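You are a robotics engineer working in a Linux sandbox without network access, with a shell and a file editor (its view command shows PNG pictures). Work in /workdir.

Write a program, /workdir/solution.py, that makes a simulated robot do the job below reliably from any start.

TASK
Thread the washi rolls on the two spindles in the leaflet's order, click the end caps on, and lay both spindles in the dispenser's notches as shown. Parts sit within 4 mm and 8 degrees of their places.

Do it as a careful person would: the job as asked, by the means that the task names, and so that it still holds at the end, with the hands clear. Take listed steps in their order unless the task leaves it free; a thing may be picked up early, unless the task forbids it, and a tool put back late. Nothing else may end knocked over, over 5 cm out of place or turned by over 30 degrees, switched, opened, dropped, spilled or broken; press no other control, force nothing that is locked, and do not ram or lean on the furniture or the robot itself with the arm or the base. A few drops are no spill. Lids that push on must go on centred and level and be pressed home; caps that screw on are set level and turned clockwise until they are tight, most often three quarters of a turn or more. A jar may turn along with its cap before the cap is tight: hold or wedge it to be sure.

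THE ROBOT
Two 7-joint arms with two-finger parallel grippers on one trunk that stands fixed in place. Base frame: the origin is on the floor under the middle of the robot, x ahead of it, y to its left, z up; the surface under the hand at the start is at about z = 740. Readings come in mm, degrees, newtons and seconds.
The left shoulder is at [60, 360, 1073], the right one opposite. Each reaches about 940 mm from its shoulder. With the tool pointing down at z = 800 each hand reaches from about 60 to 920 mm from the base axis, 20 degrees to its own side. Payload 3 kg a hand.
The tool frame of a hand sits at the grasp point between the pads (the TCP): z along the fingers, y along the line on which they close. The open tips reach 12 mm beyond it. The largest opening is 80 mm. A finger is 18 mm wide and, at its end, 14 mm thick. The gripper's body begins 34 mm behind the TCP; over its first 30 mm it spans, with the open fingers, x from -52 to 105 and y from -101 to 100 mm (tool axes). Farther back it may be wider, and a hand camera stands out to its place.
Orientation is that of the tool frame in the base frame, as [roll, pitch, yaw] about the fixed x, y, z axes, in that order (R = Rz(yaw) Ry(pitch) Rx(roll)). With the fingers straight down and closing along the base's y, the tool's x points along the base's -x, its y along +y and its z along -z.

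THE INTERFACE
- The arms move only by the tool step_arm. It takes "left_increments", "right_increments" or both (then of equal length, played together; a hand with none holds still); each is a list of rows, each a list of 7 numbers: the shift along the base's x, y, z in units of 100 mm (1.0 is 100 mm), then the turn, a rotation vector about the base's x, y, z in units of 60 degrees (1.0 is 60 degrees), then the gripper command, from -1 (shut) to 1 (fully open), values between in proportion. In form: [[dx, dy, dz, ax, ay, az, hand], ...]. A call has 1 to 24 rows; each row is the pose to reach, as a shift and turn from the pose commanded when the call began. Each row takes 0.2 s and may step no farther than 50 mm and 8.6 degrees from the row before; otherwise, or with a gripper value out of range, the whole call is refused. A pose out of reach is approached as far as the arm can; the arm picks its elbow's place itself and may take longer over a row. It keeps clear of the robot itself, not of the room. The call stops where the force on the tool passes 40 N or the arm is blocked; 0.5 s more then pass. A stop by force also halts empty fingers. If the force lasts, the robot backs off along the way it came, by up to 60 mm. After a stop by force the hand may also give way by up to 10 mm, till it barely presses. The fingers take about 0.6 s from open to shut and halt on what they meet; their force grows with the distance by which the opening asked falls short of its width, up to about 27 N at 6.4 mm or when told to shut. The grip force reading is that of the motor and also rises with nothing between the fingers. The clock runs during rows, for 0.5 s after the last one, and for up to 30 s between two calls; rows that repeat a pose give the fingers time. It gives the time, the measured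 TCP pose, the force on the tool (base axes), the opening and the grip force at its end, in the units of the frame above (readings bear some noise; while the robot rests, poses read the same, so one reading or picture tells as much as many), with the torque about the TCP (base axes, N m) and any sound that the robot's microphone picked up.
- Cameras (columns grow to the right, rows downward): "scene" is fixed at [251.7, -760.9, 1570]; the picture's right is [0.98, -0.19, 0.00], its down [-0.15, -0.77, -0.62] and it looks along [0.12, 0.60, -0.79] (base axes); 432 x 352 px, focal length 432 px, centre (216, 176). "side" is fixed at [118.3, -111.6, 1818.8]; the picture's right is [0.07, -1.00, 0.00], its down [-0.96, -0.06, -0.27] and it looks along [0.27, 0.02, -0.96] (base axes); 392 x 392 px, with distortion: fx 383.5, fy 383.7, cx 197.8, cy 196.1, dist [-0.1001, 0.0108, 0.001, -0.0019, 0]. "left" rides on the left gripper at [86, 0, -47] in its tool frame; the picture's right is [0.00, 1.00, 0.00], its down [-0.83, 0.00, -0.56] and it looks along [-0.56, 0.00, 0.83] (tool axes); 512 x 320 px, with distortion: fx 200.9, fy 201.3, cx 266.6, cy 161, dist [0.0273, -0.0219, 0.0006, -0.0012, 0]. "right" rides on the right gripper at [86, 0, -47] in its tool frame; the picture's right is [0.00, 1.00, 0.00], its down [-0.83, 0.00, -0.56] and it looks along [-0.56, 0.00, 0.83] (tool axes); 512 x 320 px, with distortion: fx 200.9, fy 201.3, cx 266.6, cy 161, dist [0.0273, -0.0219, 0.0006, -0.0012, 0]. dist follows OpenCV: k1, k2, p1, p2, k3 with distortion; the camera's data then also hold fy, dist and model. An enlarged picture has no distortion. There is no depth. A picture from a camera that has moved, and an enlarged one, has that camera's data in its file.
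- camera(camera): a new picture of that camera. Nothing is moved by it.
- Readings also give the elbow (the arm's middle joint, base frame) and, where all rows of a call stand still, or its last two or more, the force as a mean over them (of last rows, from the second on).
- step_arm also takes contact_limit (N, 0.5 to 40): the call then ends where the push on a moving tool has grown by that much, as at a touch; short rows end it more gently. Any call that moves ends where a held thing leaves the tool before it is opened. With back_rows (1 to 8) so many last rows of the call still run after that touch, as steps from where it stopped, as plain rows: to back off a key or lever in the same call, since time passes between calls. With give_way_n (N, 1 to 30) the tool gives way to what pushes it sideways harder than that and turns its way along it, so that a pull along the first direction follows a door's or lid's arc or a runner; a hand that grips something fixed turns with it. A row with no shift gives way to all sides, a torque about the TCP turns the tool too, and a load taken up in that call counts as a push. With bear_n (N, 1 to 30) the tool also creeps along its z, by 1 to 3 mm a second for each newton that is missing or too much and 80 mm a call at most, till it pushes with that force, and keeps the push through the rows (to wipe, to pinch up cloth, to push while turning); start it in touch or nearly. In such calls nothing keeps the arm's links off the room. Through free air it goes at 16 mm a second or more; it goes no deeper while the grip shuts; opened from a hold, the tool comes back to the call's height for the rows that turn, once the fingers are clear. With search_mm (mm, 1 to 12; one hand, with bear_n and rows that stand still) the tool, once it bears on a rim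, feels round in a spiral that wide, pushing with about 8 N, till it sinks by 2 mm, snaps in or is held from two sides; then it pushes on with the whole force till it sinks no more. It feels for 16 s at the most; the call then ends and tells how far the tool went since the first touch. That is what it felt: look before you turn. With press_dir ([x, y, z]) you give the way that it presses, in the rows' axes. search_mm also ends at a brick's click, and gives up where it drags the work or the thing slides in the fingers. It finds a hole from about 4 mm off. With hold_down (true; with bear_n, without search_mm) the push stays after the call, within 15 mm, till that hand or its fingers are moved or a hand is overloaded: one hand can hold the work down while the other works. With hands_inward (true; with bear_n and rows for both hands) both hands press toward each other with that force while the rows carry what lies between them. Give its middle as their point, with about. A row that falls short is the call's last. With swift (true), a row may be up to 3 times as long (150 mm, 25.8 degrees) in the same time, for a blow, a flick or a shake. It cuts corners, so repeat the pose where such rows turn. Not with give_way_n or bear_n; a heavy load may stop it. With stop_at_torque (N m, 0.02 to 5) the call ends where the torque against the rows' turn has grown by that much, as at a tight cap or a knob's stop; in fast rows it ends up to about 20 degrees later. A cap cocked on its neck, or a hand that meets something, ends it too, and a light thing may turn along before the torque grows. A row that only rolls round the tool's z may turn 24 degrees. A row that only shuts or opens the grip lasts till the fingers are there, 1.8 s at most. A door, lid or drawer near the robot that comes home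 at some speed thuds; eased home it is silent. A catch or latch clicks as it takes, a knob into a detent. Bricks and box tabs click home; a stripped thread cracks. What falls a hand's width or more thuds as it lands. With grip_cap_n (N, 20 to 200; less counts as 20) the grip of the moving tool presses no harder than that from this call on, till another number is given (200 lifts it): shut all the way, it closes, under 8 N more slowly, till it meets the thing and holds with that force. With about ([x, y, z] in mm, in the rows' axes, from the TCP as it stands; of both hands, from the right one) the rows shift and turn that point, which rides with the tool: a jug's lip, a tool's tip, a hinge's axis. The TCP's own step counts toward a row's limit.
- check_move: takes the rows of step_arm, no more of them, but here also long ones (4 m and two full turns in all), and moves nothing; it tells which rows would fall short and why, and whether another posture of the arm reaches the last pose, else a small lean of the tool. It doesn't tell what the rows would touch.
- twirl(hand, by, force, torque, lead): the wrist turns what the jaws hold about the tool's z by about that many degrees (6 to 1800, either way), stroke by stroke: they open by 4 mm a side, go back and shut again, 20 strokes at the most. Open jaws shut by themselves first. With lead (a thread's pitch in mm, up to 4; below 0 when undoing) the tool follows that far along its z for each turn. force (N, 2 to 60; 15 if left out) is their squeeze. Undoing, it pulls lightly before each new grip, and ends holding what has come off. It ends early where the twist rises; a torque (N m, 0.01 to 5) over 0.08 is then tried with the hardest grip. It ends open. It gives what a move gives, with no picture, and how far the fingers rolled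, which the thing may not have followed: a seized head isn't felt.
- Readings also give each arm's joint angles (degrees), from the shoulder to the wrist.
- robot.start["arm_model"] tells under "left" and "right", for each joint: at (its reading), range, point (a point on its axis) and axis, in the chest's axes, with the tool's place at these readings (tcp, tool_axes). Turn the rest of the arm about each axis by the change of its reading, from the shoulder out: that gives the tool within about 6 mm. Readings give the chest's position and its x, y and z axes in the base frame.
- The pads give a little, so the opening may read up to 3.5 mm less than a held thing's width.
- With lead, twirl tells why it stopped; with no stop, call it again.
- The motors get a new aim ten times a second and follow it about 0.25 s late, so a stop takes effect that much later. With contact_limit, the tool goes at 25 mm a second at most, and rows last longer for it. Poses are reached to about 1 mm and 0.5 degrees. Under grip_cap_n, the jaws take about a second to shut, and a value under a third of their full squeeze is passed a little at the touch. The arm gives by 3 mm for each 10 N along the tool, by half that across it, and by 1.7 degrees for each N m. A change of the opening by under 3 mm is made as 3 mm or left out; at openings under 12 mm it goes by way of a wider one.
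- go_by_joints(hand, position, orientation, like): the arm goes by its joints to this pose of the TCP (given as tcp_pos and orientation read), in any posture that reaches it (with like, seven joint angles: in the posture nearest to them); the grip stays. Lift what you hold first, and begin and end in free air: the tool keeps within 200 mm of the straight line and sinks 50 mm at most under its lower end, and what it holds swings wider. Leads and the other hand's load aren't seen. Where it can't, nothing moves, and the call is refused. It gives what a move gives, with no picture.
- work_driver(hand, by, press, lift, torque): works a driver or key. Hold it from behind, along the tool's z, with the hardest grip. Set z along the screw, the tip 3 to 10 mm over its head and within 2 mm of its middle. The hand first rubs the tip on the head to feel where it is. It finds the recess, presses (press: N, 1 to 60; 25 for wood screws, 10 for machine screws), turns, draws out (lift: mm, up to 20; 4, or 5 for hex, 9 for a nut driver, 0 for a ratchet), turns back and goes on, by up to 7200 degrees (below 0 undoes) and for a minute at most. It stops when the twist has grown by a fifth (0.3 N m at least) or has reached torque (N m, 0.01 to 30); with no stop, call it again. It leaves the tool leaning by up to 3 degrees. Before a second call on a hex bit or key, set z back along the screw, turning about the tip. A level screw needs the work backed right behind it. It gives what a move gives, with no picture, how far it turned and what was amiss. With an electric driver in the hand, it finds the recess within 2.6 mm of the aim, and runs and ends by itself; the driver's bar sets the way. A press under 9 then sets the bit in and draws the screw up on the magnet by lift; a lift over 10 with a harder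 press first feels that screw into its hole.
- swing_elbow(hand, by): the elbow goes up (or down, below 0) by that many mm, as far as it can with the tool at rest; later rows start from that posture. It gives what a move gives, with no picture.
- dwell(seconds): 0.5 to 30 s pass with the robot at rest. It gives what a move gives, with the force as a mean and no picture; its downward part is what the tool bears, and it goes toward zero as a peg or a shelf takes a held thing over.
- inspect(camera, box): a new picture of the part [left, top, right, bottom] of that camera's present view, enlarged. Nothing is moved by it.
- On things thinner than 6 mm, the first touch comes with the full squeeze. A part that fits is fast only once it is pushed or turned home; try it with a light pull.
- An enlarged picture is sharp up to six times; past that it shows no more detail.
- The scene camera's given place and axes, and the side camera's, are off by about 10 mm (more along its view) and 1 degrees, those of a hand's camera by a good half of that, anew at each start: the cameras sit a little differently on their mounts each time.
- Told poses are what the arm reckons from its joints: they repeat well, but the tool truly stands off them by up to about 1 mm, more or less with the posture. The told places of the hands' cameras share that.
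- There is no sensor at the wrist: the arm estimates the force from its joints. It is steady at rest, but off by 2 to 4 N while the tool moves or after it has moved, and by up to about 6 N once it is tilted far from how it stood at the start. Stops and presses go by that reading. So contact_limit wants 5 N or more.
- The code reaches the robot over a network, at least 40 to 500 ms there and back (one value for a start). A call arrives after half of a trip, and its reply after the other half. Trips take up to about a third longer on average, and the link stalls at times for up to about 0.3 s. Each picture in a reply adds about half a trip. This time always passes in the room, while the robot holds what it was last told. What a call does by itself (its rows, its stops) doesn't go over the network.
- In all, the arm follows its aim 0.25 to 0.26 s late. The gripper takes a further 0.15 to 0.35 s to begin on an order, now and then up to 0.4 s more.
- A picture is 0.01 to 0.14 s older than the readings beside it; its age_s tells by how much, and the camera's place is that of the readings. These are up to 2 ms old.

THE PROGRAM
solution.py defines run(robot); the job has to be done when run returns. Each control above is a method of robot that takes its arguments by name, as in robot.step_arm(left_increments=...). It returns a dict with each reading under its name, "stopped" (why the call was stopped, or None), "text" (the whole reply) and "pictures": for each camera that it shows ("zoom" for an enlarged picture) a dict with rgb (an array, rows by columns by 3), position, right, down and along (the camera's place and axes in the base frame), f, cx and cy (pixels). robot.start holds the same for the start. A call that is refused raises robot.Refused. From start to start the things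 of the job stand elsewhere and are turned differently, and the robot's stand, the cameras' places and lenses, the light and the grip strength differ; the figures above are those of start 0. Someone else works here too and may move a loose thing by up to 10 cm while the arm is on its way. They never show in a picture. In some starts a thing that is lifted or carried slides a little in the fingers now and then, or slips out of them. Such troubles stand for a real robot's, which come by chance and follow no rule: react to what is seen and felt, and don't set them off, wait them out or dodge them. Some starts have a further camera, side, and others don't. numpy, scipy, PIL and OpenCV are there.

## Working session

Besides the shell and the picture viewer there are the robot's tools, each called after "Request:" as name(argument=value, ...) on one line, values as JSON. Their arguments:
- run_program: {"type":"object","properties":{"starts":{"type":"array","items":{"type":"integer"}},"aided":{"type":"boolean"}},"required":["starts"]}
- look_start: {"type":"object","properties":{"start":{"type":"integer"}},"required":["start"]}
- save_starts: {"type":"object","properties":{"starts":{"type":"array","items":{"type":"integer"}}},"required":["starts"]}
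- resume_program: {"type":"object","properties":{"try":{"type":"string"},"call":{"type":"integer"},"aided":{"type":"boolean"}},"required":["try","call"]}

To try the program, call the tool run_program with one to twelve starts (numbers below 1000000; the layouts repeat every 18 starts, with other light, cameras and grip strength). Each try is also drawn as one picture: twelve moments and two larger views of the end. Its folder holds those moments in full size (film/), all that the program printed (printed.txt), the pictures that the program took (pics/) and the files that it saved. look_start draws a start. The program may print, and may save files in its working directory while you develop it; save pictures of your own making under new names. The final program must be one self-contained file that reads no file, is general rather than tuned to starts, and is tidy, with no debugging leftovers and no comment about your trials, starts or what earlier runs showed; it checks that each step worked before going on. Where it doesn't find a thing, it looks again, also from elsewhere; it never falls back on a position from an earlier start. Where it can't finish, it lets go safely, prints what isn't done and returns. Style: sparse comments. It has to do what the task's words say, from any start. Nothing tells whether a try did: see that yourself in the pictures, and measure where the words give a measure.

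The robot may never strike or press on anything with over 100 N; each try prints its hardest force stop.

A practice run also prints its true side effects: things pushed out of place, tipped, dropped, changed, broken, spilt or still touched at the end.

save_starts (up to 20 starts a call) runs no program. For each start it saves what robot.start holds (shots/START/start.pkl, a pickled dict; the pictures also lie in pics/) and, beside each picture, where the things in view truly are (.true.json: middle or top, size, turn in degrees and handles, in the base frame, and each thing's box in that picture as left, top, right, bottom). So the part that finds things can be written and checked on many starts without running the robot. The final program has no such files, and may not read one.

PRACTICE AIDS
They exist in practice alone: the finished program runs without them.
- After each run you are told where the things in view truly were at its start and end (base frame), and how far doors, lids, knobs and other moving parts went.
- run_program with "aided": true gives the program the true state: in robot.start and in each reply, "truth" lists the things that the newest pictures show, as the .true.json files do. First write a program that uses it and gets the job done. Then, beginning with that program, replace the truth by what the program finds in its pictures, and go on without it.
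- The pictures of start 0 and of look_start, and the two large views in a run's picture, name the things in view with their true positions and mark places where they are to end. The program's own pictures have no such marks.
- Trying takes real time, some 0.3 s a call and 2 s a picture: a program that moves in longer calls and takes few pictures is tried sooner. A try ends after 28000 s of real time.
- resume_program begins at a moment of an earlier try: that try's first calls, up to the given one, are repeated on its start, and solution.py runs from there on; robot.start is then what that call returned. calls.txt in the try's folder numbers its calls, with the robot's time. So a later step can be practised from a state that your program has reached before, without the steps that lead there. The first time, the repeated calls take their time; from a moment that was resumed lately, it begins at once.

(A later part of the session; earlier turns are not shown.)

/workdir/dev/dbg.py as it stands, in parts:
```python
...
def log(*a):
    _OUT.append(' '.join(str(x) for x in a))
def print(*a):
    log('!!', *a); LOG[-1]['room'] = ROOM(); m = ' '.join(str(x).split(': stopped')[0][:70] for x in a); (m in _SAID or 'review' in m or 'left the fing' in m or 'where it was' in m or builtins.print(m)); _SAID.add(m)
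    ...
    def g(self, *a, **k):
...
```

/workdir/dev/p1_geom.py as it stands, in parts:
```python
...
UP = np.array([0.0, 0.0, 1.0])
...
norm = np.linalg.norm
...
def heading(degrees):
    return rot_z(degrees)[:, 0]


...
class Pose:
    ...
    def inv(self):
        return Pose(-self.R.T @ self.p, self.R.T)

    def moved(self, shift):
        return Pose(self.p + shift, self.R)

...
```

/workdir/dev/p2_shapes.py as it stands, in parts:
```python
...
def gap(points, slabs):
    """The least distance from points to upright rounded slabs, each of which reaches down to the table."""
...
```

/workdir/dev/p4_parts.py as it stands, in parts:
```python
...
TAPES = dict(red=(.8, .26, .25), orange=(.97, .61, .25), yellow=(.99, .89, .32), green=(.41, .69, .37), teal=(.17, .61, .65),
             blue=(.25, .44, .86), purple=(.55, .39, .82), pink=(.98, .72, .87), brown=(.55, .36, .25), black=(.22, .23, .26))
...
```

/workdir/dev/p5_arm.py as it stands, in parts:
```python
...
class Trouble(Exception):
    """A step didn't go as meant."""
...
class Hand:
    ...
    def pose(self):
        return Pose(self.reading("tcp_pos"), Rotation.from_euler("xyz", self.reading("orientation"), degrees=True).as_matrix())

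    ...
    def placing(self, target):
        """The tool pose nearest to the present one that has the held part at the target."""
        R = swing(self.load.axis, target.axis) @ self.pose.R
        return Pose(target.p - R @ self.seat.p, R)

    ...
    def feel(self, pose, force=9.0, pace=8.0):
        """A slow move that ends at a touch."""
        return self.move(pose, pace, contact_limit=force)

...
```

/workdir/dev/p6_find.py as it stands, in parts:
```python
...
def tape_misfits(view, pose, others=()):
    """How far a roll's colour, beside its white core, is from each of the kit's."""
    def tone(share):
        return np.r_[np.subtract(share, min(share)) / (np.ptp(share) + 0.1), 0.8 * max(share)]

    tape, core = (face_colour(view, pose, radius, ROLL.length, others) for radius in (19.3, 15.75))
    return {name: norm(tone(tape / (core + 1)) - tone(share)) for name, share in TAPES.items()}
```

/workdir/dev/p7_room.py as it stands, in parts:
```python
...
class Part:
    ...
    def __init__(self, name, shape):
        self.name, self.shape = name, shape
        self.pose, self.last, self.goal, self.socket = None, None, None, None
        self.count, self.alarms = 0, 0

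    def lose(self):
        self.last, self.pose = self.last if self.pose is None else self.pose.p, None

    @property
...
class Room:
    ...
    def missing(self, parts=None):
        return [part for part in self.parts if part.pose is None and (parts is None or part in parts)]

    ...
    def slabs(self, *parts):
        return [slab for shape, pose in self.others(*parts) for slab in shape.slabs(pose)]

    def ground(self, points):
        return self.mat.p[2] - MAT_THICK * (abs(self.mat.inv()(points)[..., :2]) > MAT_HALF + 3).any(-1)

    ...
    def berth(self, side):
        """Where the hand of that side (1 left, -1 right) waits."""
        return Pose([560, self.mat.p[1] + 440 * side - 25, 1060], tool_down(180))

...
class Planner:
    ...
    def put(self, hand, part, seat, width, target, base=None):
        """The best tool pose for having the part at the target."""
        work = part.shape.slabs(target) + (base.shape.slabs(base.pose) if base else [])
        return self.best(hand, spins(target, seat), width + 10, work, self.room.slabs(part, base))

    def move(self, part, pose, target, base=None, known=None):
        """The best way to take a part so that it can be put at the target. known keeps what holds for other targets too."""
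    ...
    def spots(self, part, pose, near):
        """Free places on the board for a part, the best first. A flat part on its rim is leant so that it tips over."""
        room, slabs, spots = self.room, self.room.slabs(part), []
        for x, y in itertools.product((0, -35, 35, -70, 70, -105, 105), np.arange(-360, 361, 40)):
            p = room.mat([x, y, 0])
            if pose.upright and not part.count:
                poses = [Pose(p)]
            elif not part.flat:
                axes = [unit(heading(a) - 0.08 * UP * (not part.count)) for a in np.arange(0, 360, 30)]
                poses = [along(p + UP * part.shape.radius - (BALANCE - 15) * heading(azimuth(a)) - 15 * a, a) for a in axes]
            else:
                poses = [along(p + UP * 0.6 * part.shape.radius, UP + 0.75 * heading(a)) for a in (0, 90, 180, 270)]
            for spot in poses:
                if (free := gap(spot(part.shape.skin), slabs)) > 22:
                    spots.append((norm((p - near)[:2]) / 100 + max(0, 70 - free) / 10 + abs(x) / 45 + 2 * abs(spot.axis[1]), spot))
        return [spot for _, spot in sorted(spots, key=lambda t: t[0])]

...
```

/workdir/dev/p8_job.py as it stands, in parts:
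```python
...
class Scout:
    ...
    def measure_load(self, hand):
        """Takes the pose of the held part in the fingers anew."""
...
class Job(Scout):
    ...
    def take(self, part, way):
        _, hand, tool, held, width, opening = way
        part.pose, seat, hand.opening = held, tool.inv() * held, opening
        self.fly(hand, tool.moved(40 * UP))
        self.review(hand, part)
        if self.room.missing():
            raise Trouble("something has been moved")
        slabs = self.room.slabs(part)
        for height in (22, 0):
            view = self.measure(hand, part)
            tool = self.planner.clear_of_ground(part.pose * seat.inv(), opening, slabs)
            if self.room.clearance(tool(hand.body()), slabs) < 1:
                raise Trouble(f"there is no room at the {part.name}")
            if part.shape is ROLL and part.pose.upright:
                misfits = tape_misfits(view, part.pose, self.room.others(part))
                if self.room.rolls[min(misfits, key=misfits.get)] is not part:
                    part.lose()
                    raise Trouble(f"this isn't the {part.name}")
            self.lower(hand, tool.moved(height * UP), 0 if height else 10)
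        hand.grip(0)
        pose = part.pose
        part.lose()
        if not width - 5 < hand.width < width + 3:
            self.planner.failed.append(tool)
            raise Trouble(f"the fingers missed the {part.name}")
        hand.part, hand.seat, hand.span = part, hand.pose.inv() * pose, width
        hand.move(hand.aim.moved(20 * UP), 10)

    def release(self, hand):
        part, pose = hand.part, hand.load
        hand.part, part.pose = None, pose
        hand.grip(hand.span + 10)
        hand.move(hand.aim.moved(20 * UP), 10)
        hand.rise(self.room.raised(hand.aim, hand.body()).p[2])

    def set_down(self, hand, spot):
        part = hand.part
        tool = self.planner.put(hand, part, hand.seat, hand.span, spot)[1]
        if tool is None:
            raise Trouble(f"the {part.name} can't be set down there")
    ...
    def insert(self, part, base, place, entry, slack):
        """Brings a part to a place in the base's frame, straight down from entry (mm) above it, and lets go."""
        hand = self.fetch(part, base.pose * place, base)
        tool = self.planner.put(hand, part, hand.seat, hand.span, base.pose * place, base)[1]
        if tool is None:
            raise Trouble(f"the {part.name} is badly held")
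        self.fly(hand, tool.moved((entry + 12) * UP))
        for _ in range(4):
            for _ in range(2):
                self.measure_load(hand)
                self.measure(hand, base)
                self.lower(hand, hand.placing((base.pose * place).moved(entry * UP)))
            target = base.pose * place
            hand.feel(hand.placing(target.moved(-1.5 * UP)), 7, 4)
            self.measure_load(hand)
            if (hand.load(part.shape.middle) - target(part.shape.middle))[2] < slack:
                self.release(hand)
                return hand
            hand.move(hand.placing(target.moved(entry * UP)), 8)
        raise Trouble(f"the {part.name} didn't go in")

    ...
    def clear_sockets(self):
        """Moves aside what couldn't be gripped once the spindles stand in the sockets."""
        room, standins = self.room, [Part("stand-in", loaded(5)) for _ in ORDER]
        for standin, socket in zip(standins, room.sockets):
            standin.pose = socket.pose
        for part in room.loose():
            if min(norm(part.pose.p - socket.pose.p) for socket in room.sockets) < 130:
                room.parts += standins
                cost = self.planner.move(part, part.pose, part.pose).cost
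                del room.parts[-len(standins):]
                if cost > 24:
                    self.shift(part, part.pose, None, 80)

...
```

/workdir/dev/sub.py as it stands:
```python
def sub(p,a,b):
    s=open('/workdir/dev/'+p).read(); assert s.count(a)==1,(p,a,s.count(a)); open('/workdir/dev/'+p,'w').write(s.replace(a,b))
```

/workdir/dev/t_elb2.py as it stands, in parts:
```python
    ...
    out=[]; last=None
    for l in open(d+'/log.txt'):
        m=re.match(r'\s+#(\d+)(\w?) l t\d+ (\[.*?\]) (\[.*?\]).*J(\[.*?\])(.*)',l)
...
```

View /workdir/v/a.png

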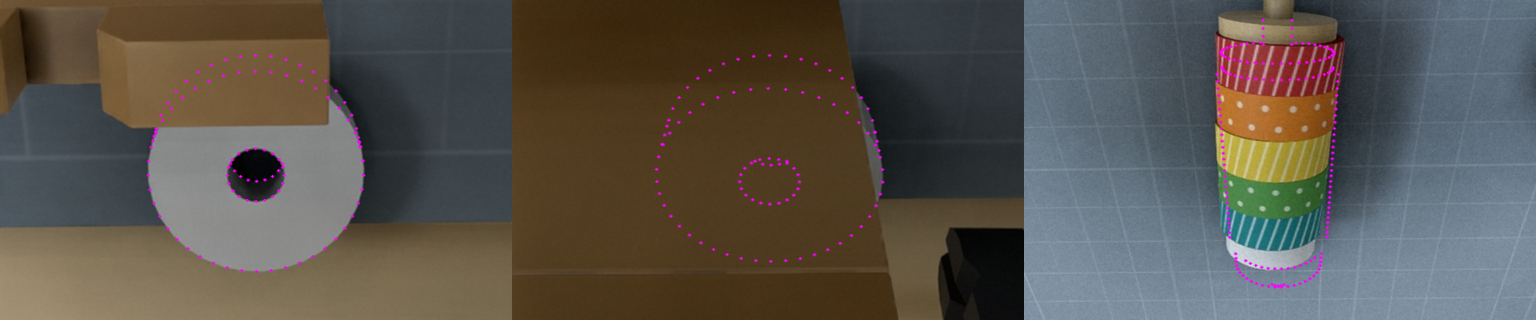

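```bash
cd /workdir/dev; python3 - <<'E'
from sub import sub
sub('p7_room.py','''        self.pose, self.last, self.goal, self.socket = None, None, None, None
        self.count, self.alarms = 0, 0

    def lose(self):
        self.last, self.pose = self.last if self.pose is None else self.pose.p, None
''','''        self.pose, self.former, self.last, self.goal, self.socket = None, None, None, None, None
        self.count, self.alarms = 0, 0

    def lose(self):
        if self.pose:
            self.pose, self.former, self.last = None, self.pose, self.pose.p
''')
sub('p7_room.py','''    def ground(self, points):
''','''    def haunts(self, *parts):
        """Slabs where the missing parts last stood, and may still."""
        return [slab for other in self.missing() if other.former and other not in parts for slab in other.shape.slabs(other.former)]

    def ground(self, points):
''')
sub('p7_room.py','''width + 10, work, self.room.slabs(part, base))''','''width + 10, work, self.room.slabs(part, base) + self.room.haunts(part))''')
sub('p7_room.py','''room, slabs, spots = self.room, self.room.slabs(part), []''','''room, slabs, spots = self.room, self.room.slabs(part) + self.room.haunts(part), []''')
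sub('p7_room.py','Pose([560, self.mat.p[1]','Pose([610, self.mat.p[1]')
sub('p8_job.py','''        slabs = self.room.slabs(part)
        for height in (22, 0):
''','''        slabs, planned = self.room.slabs(part), tool
        self.planner.failed.append(planned)
        for height in (22, 0):
''')
sub('p8_job.py','''            self.planner.failed.append(tool)
            raise Trouble(f"the fingers missed the {part.name}")
        hand.part, hand.seat, hand.span = part, hand.pose.inv() * pose, width
        hand.move(hand.aim.moved(20 * UP), 10)
''','''            raise Trouble(f"the fingers missed the {part.name}")
        self.planner.failed.remove(planned)
        hand.part, hand.seat, hand.span = part, hand.pose.inv() * pose, width
        self.lift(hand, slabs)

    def lift(self, hand, slabs):
        """Raises what was just taken, first drawing it away from anything that it would brush on its way up."""
        body, load = hand.aim(hand.body()), hand.load(hand.part.shape.skin)
        tall = [slab for slab in slabs if slab[2] + slab[-1] > load[:, 2].max()]
        if hand.part.flat and load[:, 2].min() < self.room.mat.p[2] + 4 and gap(load, tall) < 4:
            shifts = [2 * UP + distance * heading(way) for distance in (0, 3, 6) for way in range(0, 360, 30)]
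            shift = max(shifts, key=lambda s: min(gap(body + s, tall), 4) + min(gap(body + s, slabs), 1) - norm(s) / 10)
            hand.move(hand.aim.moved(shift), 3)
        hand.move(hand.aim.moved(20 * UP), 10)
''')
sub('p8_job.py','''            hand.feel(hand.placing(target.moved(-1.5 * UP)), 7, 4)
            self.measure_load(hand)
''','''            hand.feel(hand.placing(target.moved(-1.5 * UP)), 7, 4)
            with contextlib.suppress(Trouble):
                self.measure_load(hand)
''')
sub('p8_job.py','''            if min(norm(part.pose.p - socket.pose.p) for socket in room.sockets) < 130:
''','''            if (distance := min(norm(part.pose.p - socket.pose.p) for socket in room.sockets)) < 130:
''')
sub('p8_job.py','''                if cost > 24:
''','''                if cost > 24 or distance < 48:
''')
E
cat > t_sat.py <<'E'
from env import *
import re
rows=[]
for d in sorted(glob.glob('/workdir/runs/01[1-6]*')):
    for l in open(d+'/log.txt'):
        if g:=re.match(r'\s+tape \w* (\w+) \S+ \w+ \S+ tape\[(.*?)\] core\[(.*?)\]',l): rows.append((g[1],np.array(g[2].split(),float),np.array(g[3].split(),float)))
def tone(share): return np.r_[np.subtract(share, min(share)) / (np.ptp(share) + 0.1), 0.8 * max(share)]
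sat=[r for r in rows if r[2].max()>250]; print(len(rows),len(sat))
for mode in (255,275,300,330):
    M=[]
    for n,t,c in sat:
        c=c*(mode/255 if c.min()>250 else 1+(mode/255-1)/2 if np.median(c)>250 else 1)
        m={k:norm(tone(t/(c+1))-tone(s)) for k,s in TAPES.items()}
        o=min((k for k in m if k!=n),key=m.get); M.append((round(m[o]-m[n],2),n,o))
    print(mode,sorted(M)[:6])
E
python3 t_sat.py
```

```text
1466 61
255 [(np.float64(0.09), 'brown', 'orange'), (np.float64(0.14), 'brown', 'orange'), (np.float64(0.14), 'brown', 'orange'), (np.float64(0.14), 'brown', 'orange'), (np.float64(0.18), 'brown', 'orange'), (np.float64(0.18), 'brown', 'orange')]
275 [(np.float64(0.18), 'brown', 'orange'), (np.float64(0.2), 'orange', 'yellow'), (np.float64(0.21), 'pink', 'red'), (np.float64(0.22), 'brown', 'orange'), (np.float64(0.22), 'brown', 'orange'), (np.float64(0.22), 'brown', 'orange')]
300 [(np.float64(0.16), 'pink', 'red'), (np.float64(0.18), 'orange', 'yellow'), (np.float64(0.2), 'orange', 'brown'), (np.float64(0.21), 'pink', 'red'), (np.float64(0.25), 'brown', 'red'), (np.float64(0.25), 'pink', 'red')]
330 [(np.float64(0.08), 'orange', 'brown'), (np.float64(0.1), 'orange', 'brown'), (np.float64(0.11), 'pink', 'red'), (np.float64(0.16), 'pink', 'red'), (np.float64(0.2), 'red', 'brown'), (np.float64(0.22), 'orange', 'brown')]
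```

```bash
cd /workdir/dev; python3 - <<'E'
from sub import sub
sub('p6_find.py','''    return {name: norm(tone(tape / (core + 1)) - tone(share))''','''    core = core + (25 if core.min() > 250 else 1)  # a burnt-out core is brighter than it reads
    return {name: norm(tone(tape / core) - tone(share))''')
E
cat torture.py modes.py; cat ../build.sh
```

```text
_rng, _dropped = np.random.default_rng(), {}
_mode = _rng.choice(MODES)
_call2 = Rig.call
def _torture(self, control, **a):
    hand = next((h for h in self.hands if h.part and f'{h.name}_increments' in a), None)
    if hand and 'contact_limit' not in a:
        key = f'{hand.name}_increments'; rows = a[key]; part = hand.part
        tag = (id(part), part.count)
        chance = (.3 if _mode == 'flat' else .04) if part.flat else .5 * (_mode == ('loaded' if part.count else 'bare'))
        transit = abs(rows[-1][0]) + abs(rows[-1][1]) > .3
        if len(rows) > 3 and _dropped.get(tag, 0) < 1 and _rng.random() < chance * (1.4 if transit else .5):
            _dropped[tag] = _dropped.get(tag, 0) + 1
            k = _rng.integers(0, len(rows) - 2)
            rows = rows[:k] + [r[:6] + [(hand.span + 16) / 40 - 1] for r in rows[k:k + 5]]
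            log('!! DROP', part.name, part.count)
            _call2(self, control, **{key: rows})
            r = _call2(self, control, **{key: [[0] * 6 + [rows[-1][6]]] * 3})
            return dict(r, stopped='the held thing left the tool')
    return _call2(self, control, **a)
Rig.call = _torture
MODES = ['flat','loaded','bare']
#!/bin/bash
# usage: build.sh [extra files...]
cd /workdir/dev
cat p[0-9]_*.py "$@" > ../solution.py
python3 -m py_compile ../solution.py
```

```bash
cd /workdir; echo "MODES = ['flat','loaded','loaded','bare']" > dev/modes.py; ./build.sh dbg.py modes.py torture.py; python3 -c "import solution"
```

```text
(no output)
```

Request:
run_program(starts=[4045,6063,1018,1800,1803,1806,1809,1812])

```text
start 4045: the program ran to its end; ended at 746 s after 589 calls; force stops 0; side effects: none; picture: runs/017_start4045/film.png
truly, at the start (base frame, mm): washi tape dispenser middle [534.0, -126.0, 790.0], turned 107.0 degrees; wooden spindle middle [352.0, -30.0, 807.0], turned -110.0 degrees; red washi roll middle [343.0, 44.0, 756.0], turned 38.0 degrees; orange washi roll middle [386.0, -466.0, 756.0], turned -147.0 degrees; yellow washi roll middle [432.0, 56.0, 756.0], turned -140.0 degrees; green washi roll middle [388.0, 283.0, 756.0], turned -59.0 degrees; teal washi roll middle [528.0, 38.0, 756.0], turned 12.0 degrees; wooden spindle middle [314.0, -210.0, 807.0], turned 38.0 degrees; blue washi roll middle [445.0, -334.0, 756.0], turned 155.0 degrees; purple washi roll middle [505.0, 165.0, 756.0], turned -34.0 degrees; pink washi roll middle [492.0, -258.0, 756.0], turned 112.0 degrees; brown washi roll middle [498.0, -492.0, 756.0], turned 0.0 degrees; black washi roll middle [290.0, -281.0, 755.0], turned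 172.0 degrees; white end cap middle [609.0, 241.0, 754.0], turned 151.0 degrees; white end cap middle [537.0, -377.0, 754.0], turned -114.0 degrees; washi dispenser leaflet middle [781.0, -117.0, 873.0], turned -80.0 degrees
truly, at the end (base frame, mm): washi tape dispenser middle [534.0, -126.0, 790.0], turned 107.0 degrees; wooden spindle middle [569.0, -115.0, 795.0], turned -163.0 degrees; red washi roll middle [578.0, -148.0, 794.0], turned 16.0 degrees; orange washi roll middle [574.0, -133.0, 794.0], turned -164.0 degrees; yellow washi roll middle [569.0, -118.0, 794.0], turned -164.0 degrees; green washi roll middle [565.0, -103.0, 794.0], turned -163.0 degrees; teal washi roll middle [560.0, -89.0, 794.0], turned 17.0 degrees; wooden spindle middle [492.0, -138.0, 819.0], turned 17.0 degrees; blue washi roll middle [502.0, -170.0, 818.0], turned -163.0 degrees; purple washi roll middle [498.0, -156.0, 818.0], turned -163.0 degrees; pink washi roll middle [493.0, -141.0, 818.0], turned -163.0 degrees; brown washi roll middle [488.0, -126.0, 818.0], turned 17.0 degrees; black washi roll middle [484.0, -112.0, 818.0], turned -163.0 degrees; white end cap middle [557.0, -77.0, 795.0], turned 17.0 degrees; white end cap middle [480.0, -100.0, 819.0], turned -163.0 degrees; yellow stamped t-shirt middle [540.0, -783.0, 770.0], its own corners (two of the hem, then the upper outer ends) [[505.0, -772.0, 742.0], [514.0, -714.0, 742.0], [496.0, -751.0, 763.0], [574.0, -783.0, 741.0]], the middle of its top edge [573.0, -720.0, 742.0], 21% lying open
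wall 808 cpu 46 pics 233

start 6063: the program ran to its end; ended at 991 s after 558 calls; force stops 0; side effects: none; picture: runs/017_start6063/film.png
truly, at the start (base frame, mm): washi tape dispenser middle [563.0, -13.0, 790.0], turned -89.0 degrees; wooden spindle middle [592.0, 245.0, 807.0], turned 28.0 degrees; red washi roll middle [663.0, 338.0, 756.0], turned 78.0 degrees; orange washi roll middle [654.0, -153.0, 756.0], turned 88.0 degrees; yellow washi roll middle [401.0, 203.0, 756.0], turned -83.0 degrees; green washi roll middle [452.0, 364.0, 756.0], turned -109.0 degrees; teal washi roll middle [657.0, 137.0, 756.0], turned 161.0 degrees; wooden spindle middle [556.0, -259.0, 807.0], turned 175.0 degrees; blue washi roll middle [567.0, -333.0, 756.0], turned 109.0 degrees; purple washi roll middle [485.0, 175.0, 756.0], turned 25.0 degrees; pink washi roll middle [670.0, -253.0, 756.0], turned 55.0 degrees; brown washi roll middle [387.0, -301.0, 755.0], turned 99.0 degrees; black washi roll middle [424.0, -150.0, 756.0], turned 141.0 degrees; white end cap middle [671.0, 274.0, 754.0], turned 17.0 degrees; white end cap middle [679.0, -65.0, 754.0], turned 177.0 degrees; washi dispenser leaflet middle [844.0, 66.0, 873.0], turned -88.0 degrees
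truly, at the end (base frame, mm): washi tape dispenser middle [563.0, -12.0, 790.0], turned -89.0 degrees; wooden spindle middle [526.0, -14.0, 795.0], turned 1.0 degrees; red washi roll middle [525.0, 20.0, 794.0], turned -179.0 degrees; orange washi roll middle [525.0, 5.0, 794.0], turned -179.0 degrees; yellow washi roll middle [526.0, -10.0, 794.0], turned 1.0 degrees; green washi roll middle [526.0, -25.0, 794.0], turned -179.0 degrees; teal washi roll middle [525.0, -40.0, 794.0], turned -179.0 degrees; wooden spindle middle [606.0, -13.0, 819.0], turned -179.0 degrees; blue washi roll middle [605.0, 21.0, 818.0], turned -179.0 degrees; purple washi roll middle [606.0, 6.0, 818.0], turned 1.0 degrees; pink washi roll middle [606.0, -9.0, 818.0], turned -179.0 degrees; brown washi roll middle [605.0, -24.0, 818.0], turned -179.0 degrees; black washi roll middle [606.0, -39.0, 818.0], turned -179.0 degrees; white end cap middle [526.0, -54.0, 795.0], turned 1.0 degrees; white end cap middle [606.0, -53.0, 819.0], turned -179.0 degrees; yellow stamped t-shirt middle [639.0, -683.0, 770.0], its own corners (two of the hem, then the upper outer ends) [[604.0, -672.0, 742.0], [614.0, -614.0, 742.0], [595.0, -651.0, 763.0], [674.0, -683.0, 741.0]], the middle of its top edge [672.0, -620.0, 742.0], 21% lying open
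wall 979 cpu 56 pics 218

start 1018: the program ran to its end; ended at 797 s after 567 calls; force stops 0; side effects: none; picture: runs/017_start1018/film.png
truly, at the start (base frame, mm): washi tape dispenser middle [461.0, -99.0, 790.0], turned -87.0 degrees; wooden spindle middle [373.0, 164.0, 807.0], turned 156.0 degrees; red washi roll middle [303.0, 62.0, 756.0], turned -158.0 degrees; orange washi roll middle [592.0, -185.0, 756.0], turned -153.0 degrees; yellow washi roll middle [473.0, 127.0, 756.0], turned -68.0 degrees; green washi roll middle [452.0, 263.0, 756.0], turned -163.0 degrees; teal washi roll middle [551.0, 264.0, 756.0], turned -14.0 degrees; wooden spindle middle [371.0, -290.0, 807.0], turned -80.0 degrees; blue washi roll middle [307.0, -328.0, 756.0], turned -44.0 degrees; purple washi roll middle [309.0, 266.0, 756.0], turned -24.0 degrees; pink washi roll middle [502.0, -250.0, 756.0], turned 37.0 degrees; brown washi roll middle [427.0, -493.0, 756.0], turned 107.0 degrees; black washi roll middle [317.0, -161.0, 756.0], turned 172.0 degrees; white end cap middle [580.0, 147.0, 754.0], turned -67.0 degrees; white end cap middle [364.0, -396.0, 754.0], turned 15.0 degrees; washi dispenser leaflet middle [757.0, -47.0, 873.0], turned -95.0 degrees
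truly, at the end (base frame, mm): washi tape dispenser middle [462.0, -99.0, 790.0], turned -87.0 degrees; wooden spindle middle [425.0, -102.0, 795.0], turned -176.0 degrees; red washi roll middle [423.0, -69.0, 794.0], turned 4.0 degrees; orange washi roll middle [424.0, -84.0, 794.0], turned 4.0 degrees; yellow washi roll middle [426.0, -99.0, 794.0], turned -177.0 degrees; green washi roll middle [427.0, -115.0, 794.0], turned -177.0 degrees; teal washi roll middle [427.0, -130.0, 794.0], turned 3.0 degrees; wooden spindle middle [505.0, -97.0, 819.0], turned 3.0 degrees; blue washi roll middle [502.0, -63.0, 818.0], turned 3.0 degrees; purple washi roll middle [504.0, -78.0, 818.0], turned 3.0 degrees; pink washi roll middle [504.0, -93.0, 818.0], turned -177.0 degrees; brown washi roll middle [505.0, -109.0, 818.0], turned -176.0 degrees; black washi roll middle [506.0, -124.0, 818.0], turned -176.0 degrees; white end cap middle [428.0, -143.0, 795.0], turned 4.0 degrees; white end cap middle [507.0, -138.0, 819.0], turned -177.0 degrees; yellow stamped t-shirt middle [540.0, -783.0, 770.0], its own corners (two of the hem, then the upper outer ends) [[505.0, -772.0, 742.0], [514.0, -714.0, 742.0], [496.0, -751.0, 763.0], [574.0, -783.0, 741.0]], the middle of its top edge [573.0, -720.0, 742.0], 21% lying open
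wall 861 cpu 42 pics 221

start 1800: the program ran to its end; ended at 979 s after 529 calls; force stops 0; side effects: none; picture: runs/017_start1800/film.png
truly, at the start (base frame, mm): washi tape dispenser middle [513.0, -87.0, 790.0], turned 77.0 degrees; wooden spindle middle [471.0, 221.0, 807.0], turned -151.0 degrees; red washi roll middle [572.0, 28.0, 756.0], turned -89.0 degrees; orange washi roll middle [597.0, -285.0, 756.0], turned 57.0 degrees; yellow washi roll middle [592.0, 235.0, 756.0], turned -49.0 degrees; green washi roll middle [309.0, 263.0, 756.0], turned 110.0 degrees; teal washi roll middle [544.0, 131.0, 756.0], turned -161.0 degrees; wooden spindle middle [518.0, -402.0, 807.0], turned 41.0 degrees; blue washi roll middle [336.0, -131.0, 756.0], turned -47.0 degrees; purple washi roll middle [327.0, 160.0, 756.0], turned 95.0 degrees; pink washi roll middle [430.0, -441.0, 756.0], turned -153.0 degrees; brown washi roll middle [615.0, -356.0, 754.0], turned 19.0 degrees; black washi roll middle [520.0, -498.0, 756.0], turned 159.0 degrees; white end cap middle [382.0, 262.0, 754.0], turned -34.0 degrees; white end cap middle [316.0, -370.0, 754.0], turned -67.0 degrees; washi dispenser leaflet middle [758.0, -200.0, 873.0], turned -90.0 degrees
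truly, at the end (base frame, mm): washi tape dispenser middle [457.0, -104.0, 790.0], turned 77.0 degrees; wooden spindle middle [408.0, 35.0, 807.0], turned -171.0 degrees; red washi roll middle [407.0, 35.0, 773.0], turned -39.0 degrees; orange washi roll middle [408.0, 35.0, 788.0], turned 132.0 degrees; yellow washi roll middle [408.0, 36.0, 803.0], turned 0.0 degrees; green washi roll middle [407.0, 36.0, 818.0], turned 90.0 degrees; teal washi roll middle [409.0, 35.0, 833.0], turned 125.0 degrees; wooden spindle middle [408.0, -195.0, 807.0], turned 82.0 degrees; blue washi roll middle [408.0, -195.0, 773.0], turned -169.0 degrees; purple washi roll middle [411.0, -112.0, 770.0], turned 64.0 degrees; pink washi roll middle [430.0, -441.0, 756.0], turned -153.0 degrees; brown washi roll middle [615.0, -356.0, 754.0], turned 19.0 degrees; black washi roll middle [520.0, -498.0, 756.0], turned 159.0 degrees; white end cap middle [382.0, 262.0, 754.0], turned -34.0 degrees; white end cap middle [316.0, -370.0, 754.0], turned -67.0 degrees; yellow stamped t-shirt middle [539.0, -783.0, 770.0], its own corners (two of the hem, then the upper outer ends) [[504.0, -772.0, 742.0], [514.0, -714.0, 742.0], [495.0, -751.0, 763.0], [574.0, -783.0, 741.0]], the middle of its top edge [572.0, -720.0, 742.0], 21% lying open
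something has been moved
not found: purple roll
the purple roll is out of reach
Stopped: too many tries. Not done: threading the purple roll; threadin
wall 1051 cpu 344 pics 220

start 1803: the program ran to its end; ended at 834 s after 646 calls; force stops 0; side effects: none; picture: runs/017_start1803/film.png
truly, at the start (base frame, mm): washi tape dispenser middle [683.0, -52.0, 790.0], turned 26.0 degrees; wooden spindle middle [456.0, 134.0, 807.0], turned 55.0 degrees; red washi roll middle [523.0, 309.0, 756.0], turned 118.0 degrees; orange washi roll middle [763.0, -351.0, 756.0], turned 54.0 degrees; yellow washi roll middle [468.0, 10.0, 756.0], turned -5.0 degrees; green washi roll middle [616.0, 144.0, 756.0], turned -134.0 degrees; teal washi roll middle [540.0, 136.0, 756.0], turned -144.0 degrees; wooden spindle middle [489.0, -162.0, 807.0], turned -33.0 degrees; blue washi roll middle [676.0, -461.0, 756.0], turned -169.0 degrees; purple washi roll middle [550.0, 11.0, 756.0], turned 49.0 degrees; pink washi roll middle [721.0, -262.0, 756.0], turned 1.0 degrees; brown washi roll middle [483.0, -87.0, 756.0], turned -177.0 degrees; black washi roll middle [497.0, -240.0, 756.0], turned 41.0 degrees; white end cap middle [709.0, 115.0, 754.0], turned 106.0 degrees; white end cap middle [631.0, -238.0, 754.0], turned -104.0 degrees; washi dispenser project board middle [595.0, -62.0, 750.0], turned -88.0 degrees
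truly, at the end (base frame, mm): washi tape dispenser middle [683.0, -52.0, 790.0], turned 26.0 degrees; wooden spindle middle [698.0, -85.0, 795.0], turned 116.0 degrees; red washi roll middle [668.0, -99.0, 794.0], turned -64.0 degrees; orange washi roll middle [682.0, -93.0, 794.0], turned -64.0 degrees; yellow washi roll middle [696.0, -86.0, 794.0], turned 116.0 degrees; green washi roll middle [710.0, -80.0, 794.0], turned -64.0 degrees; teal washi roll middle [723.0, -73.0, 794.0], turned -64.0 degrees; wooden spindle middle [664.0, -14.0, 819.0], turned -64.0 degrees; blue washi roll middle [634.0, -29.0, 818.0], turned 116.0 degrees; purple washi roll middle [648.0, -22.0, 818.0], turned -64.0 degrees; pink washi roll middle [661.0, -15.0, 818.0], turned -64.0 degrees; brown washi roll middle [675.0, -8.0, 818.0], turned 116.0 degrees; black washi roll middle [689.0, -2.0, 818.0], turned -64.0 degrees; white end cap middle [735.0, -67.0, 795.0], turned -64.0 degrees; white end cap middle [701.0, 4.0, 819.0], turned 116.0 degrees; yellow stamped t-shirt middle [690.0, -783.0, 770.0], its own corners (two of the hem, then the upper outer ends) [[655.0, -772.0, 742.0], [664.0, -714.0, 742.0], [646.0, -751.0, 763.0], [724.0, -783.0, 741.0]], the middle of its top edge [723.0, -720.0, 742.0], 21% lying open
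wall 875 cpu 66 pics 252

start 1806: the program ran to its end; ended at 3323 s after 1891 calls; force stops 1, the hardest at 40 N; side effects: none; picture: runs/017_start1806/film.png
truly, at the start (base frame, mm): washi tape dispenser middle [520.0, 70.0, 790.0], turned -90.0 degrees; wooden spindle middle [358.0, 220.0, 807.0], turned 115.0 degrees; red washi roll middle [470.0, 460.0, 756.0], turned 118.0 degrees; orange washi roll middle [441.0, -327.0, 756.0], turned 76.0 degrees; yellow washi roll middle [345.0, 48.0, 756.0], turned 163.0 degrees; green washi roll middle [625.0, 181.0, 756.0], turned -128.0 degrees; teal washi roll middle [380.0, 139.0, 756.0], turned 102.0 degrees; wooden spindle middle [367.0, -191.0, 807.0], turned 20.0 degrees; blue washi roll middle [646.0, 0.0, 756.0], turned 20.0 degrees; purple washi roll middle [395.0, 348.0, 756.0], turned -133.0 degrees; pink washi roll middle [627.0, -253.0, 756.0], turned -134.0 degrees; brown washi roll middle [600.0, -150.0, 756.0], turned 53.0 degrees; black washi roll middle [577.0, -38.0, 756.0], turned -17.0 degrees; white end cap middle [500.0, 336.0, 754.0], turned -89.0 degrees; white end cap middle [558.0, -249.0, 754.0], turned 83.0 degrees; washi dispenser project board middle [503.0, 70.0, 750.0], turned -90.0 degrees
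truly, at the end (base frame, mm): washi tape dispenser middle [520.0, 70.0, 790.0], turned -90.0 degrees; wooden spindle middle [457.0, 185.0, 807.0], turned 105.0 degrees; red washi roll middle [457.0, 185.0, 773.0], turned 43.0 degrees; orange washi roll middle [457.0, 185.0, 788.0], turned 126.0 degrees; yellow washi roll middle [458.0, 185.0, 803.0], turned 165.0 degrees; green washi roll middle [457.0, 185.0, 818.0], turned -103.0 degrees; teal washi roll middle [457.0, 186.0, 833.0], turned 111.0 degrees; wooden spindle middle [459.0, -45.0, 807.0], turned 102.0 degrees; blue washi roll middle [458.0, -45.0, 773.0], turned 30.0 degrees; purple washi roll middle [458.0, -45.0, 788.0], turned 179.0 degrees; pink washi roll middle [459.0, -44.0, 803.0], turned -150.0 degrees; brown washi roll middle [460.0, -45.0, 818.0], turned 80.0 degrees; black washi roll middle [459.0, -45.0, 833.0], turned -156.0 degrees; white end cap middle [504.0, 312.0, 754.0], turned -143.0 degrees; white end cap middle [558.0, -249.0, 754.0], turned 83.0 degrees; yellow stamped t-shirt middle [589.0, -633.0, 770.0], its own corners (two of the hem, then the upper outer ends) [[554.0, -622.0, 742.0], [564.0, -564.0, 742.0], [545.0, -601.0, 763.0], [624.0, -633.0, 741.0]], the middle of its top edge [622.0, -570.0, 742.0], 21% lying open
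the green roll is out of reach
not found: spindle
Stopped: too many tries. Not done: capping the front spindle; capping 
wall 2800 cpu 629 pics 804

start 1809: the program ran to its end; ended at 1285 s after 736 calls; force stops 0; side effects: none; picture: runs/017_start1809/film.png
truly, at the start (base frame, mm): washi tape dispenser middle [568.0, -30.0, 790.0], turned -90.0 degrees; wooden spindle middle [536.0, 126.0, 807.0], turned -18.0 degrees; red washi roll middle [677.0, 308.0, 756.0], turned -16.0 degrees; orange washi roll middle [491.0, -254.0, 756.0], turned 89.0 degrees; yellow washi roll middle [599.0, 212.0, 756.0], turned 25.0 degrees; green washi roll middle [396.0, 199.0, 756.0], turned -172.0 degrees; teal washi roll middle [625.0, 88.0, 756.0], turned -118.0 degrees; wooden spindle middle [470.0, -184.0, 807.0], turned -35.0 degrees; blue washi roll middle [685.0, -126.0, 756.0], turned 14.0 degrees; purple washi roll middle [400.0, 68.0, 756.0], turned 132.0 degrees; pink washi roll middle [441.0, -352.0, 756.0], turned 141.0 degrees; brown washi roll middle [602.0, -311.0, 756.0], turned 119.0 degrees; black washi roll middle [418.0, -70.0, 756.0], turned -42.0 degrees; white end cap middle [546.0, 385.0, 754.0], turned -166.0 degrees; white end cap middle [582.0, -455.0, 752.0], turned 175.0 degrees; washi dispenser project board middle [551.0, -30.0, 750.0], turned -90.0 degrees
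truly, at the end (base frame, mm): washi tape dispenser middle [568.0, -30.0, 790.0], turned -90.0 degrees; wooden spindle middle [506.0, 85.0, 807.0], turned -19.0 degrees; red washi roll middle [506.0, 84.0, 773.0], turned -46.0 degrees; orange washi roll middle [527.0, -5.0, 770.0], turned 97.0 degrees; yellow washi roll middle [599.0, 212.0, 756.0], turned 25.0 degrees; green washi roll middle [396.0, 199.0, 756.0], turned -172.0 degrees; teal washi roll middle [625.0, 88.0, 756.0], turned -118.0 degrees; wooden spindle middle [507.0, -145.0, 807.0], turned -25.0 degrees; blue washi roll middle [685.0, -126.0, 756.0], turned 14.0 degrees; purple washi roll middle [400.0, 68.0, 756.0], turned 132.0 degrees; pink washi roll middle [441.0, -352.0, 756.0], turned 141.0 degrees; brown washi roll middle [602.0, -311.0, 756.0], turned 119.0 degrees; black washi roll middle [418.0, -70.0, 756.0], turned -42.0 degrees; white end cap middle [546.0, 385.0, 754.0], turned -166.0 degrees; white end cap middle [582.0, -455.0, 752.0], turned 175.0 degrees; yellow stamped t-shirt middle [640.0, -733.0, 770.0], its own corners (two of the hem, then the upper outer ends) [[605.0, -722.0, 742.0], [614.0, -664.0, 742.0], [596.0, -701.0, 763.0], [674.0, -733.0, 741.0]], the middle of its top edge [673.0, -670.0, 742.0], 21% lying open
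not found: orange roll
Stopped: too many tries. Not done: threading the orange roll; threadin
wall 1038 cpu 185 pics 313

start 1812: the program ran to its end; ended at 1339 s after 567 calls; force stops 0; side effects: none; picture: runs/017_start1812/film.png
truly, at the start (base frame, mm): washi tape dispenser middle [509.0, 41.0, 790.0], turned -91.0 degrees; wooden spindle middle [382.0, 355.0, 807.0], turned 97.0 degrees; red washi roll middle [474.0, 252.0, 756.0], turned 40.0 degrees; orange washi roll middle [508.0, -114.0, 756.0], turned -175.0 degrees; yellow washi roll middle [352.0, 287.0, 756.0], turned -68.0 degrees; green washi roll middle [584.0, 434.0, 756.0], turned 159.0 degrees; teal washi roll middle [349.0, 55.0, 756.0], turned 93.0 degrees; wooden spindle middle [488.0, -370.0, 807.0], turned 100.0 degrees; blue washi roll middle [357.0, -299.0, 756.0], turned -174.0 degrees; purple washi roll middle [569.0, 142.0, 756.0], turned -83.0 degrees; pink washi roll middle [368.0, -229.0, 756.0], turned 174.0 degrees; brown washi roll middle [447.0, -249.0, 756.0], turned -85.0 degrees; black washi roll middle [366.0, -148.0, 756.0], turned 124.0 degrees; white end cap middle [444.0, 357.0, 754.0], turned 7.0 degrees; white end cap middle [627.0, -326.0, 754.0], turned -174.0 degrees; washi dispenser leaflet middle [777.0, 134.0, 873.0], turned -91.0 degrees
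truly, at the end (base frame, mm): washi tape dispenser middle [509.0, 41.0, 790.0], turned -91.0 degrees; wooden spindle middle [449.0, 157.0, 807.0], turned 67.0 degrees; red washi roll middle [449.0, 157.0, 773.0], turned 1.0 degrees; orange washi roll middle [495.0, 34.0, 770.0], turned 152.0 degrees; yellow washi roll middle [352.0, 287.0, 756.0], turned -68.0 degrees; green washi roll middle [584.0, 434.0, 756.0], turned 159.0 degrees; teal washi roll middle [349.0, 55.0, 756.0], turned 93.0 degrees; wooden spindle middle [446.0, -73.0, 807.0], turned 140.0 degrees; blue washi roll middle [357.0, -299.0, 756.0], turned -174.0 degrees; purple washi roll middle [532.0, 281.0, 756.0], turned -149.0 degrees; pink washi roll middle [368.0, -229.0, 756.0], turned 174.0 degrees; brown washi roll middle [447.0, -249.0, 756.0], turned -85.0 degrees; black washi roll middle [366.0, -148.0, 756.0], turned 124.0 degrees; white end cap middle [444.0, 357.0, 754.0], turned 7.0 degrees; white end cap middle [627.0, -326.0, 754.0], turned -174.0 degrees; yellow stamped t-shirt middle [590.0, -683.0, 770.0], its own corners (two of the hem, then the upper outer ends) [[555.0, -672.0, 742.0], [564.0, -614.0, 742.0], [546.0, -651.0, 763.0], [624.0, -683.0, 741.0]], the middle of its top edge [623.0, -620.0, 742.0], 21% lying open
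something has been moved
not found: orange roll
the orange roll is out of reach
Stopped: too many tries. Not done: threading the orange roll; threadin
wall 1332 cpu 473 pics 230
```

```bash
cd /workdir; ls; cat build.sh; wc -l dev/p*.py; ls runs* 2>/dev/null | head -30
```

```text
__pycache__
build.sh
dev
lf.py
mont.py
pics
runs
shots
solution.py
start0
v
#!/bin/bash
# usage: build.sh [extra files...]
cd /workdir/dev
cat p[0-9]_*.py "$@" > ../solution.py
python3 -m py_compile ../solution.py
   95 dev/p1_geom.py
  107 dev/p2_shapes.py
  167 dev/p3_view.py
   72 dev/p4_parts.py
  234 dev/p5_arm.py
  228 dev/p6_find.py
  265 dev/p7_room.py
  547 dev/p8_job.py
 1715 total
002_start0
003_start0
004_start0
005_start0
006_start0
006_start4
007_start0
008_start0
009_start1
009_start2
009_start3
009_start4
010_start3
010_start4
010_start5
010_start6
011_start10
011_start3
011_start4
011_start5
011_start6
011_start7
011_start8
011_start9
012_start11
012_start12
012_start13
012_start14
012_start15
012_start16
```

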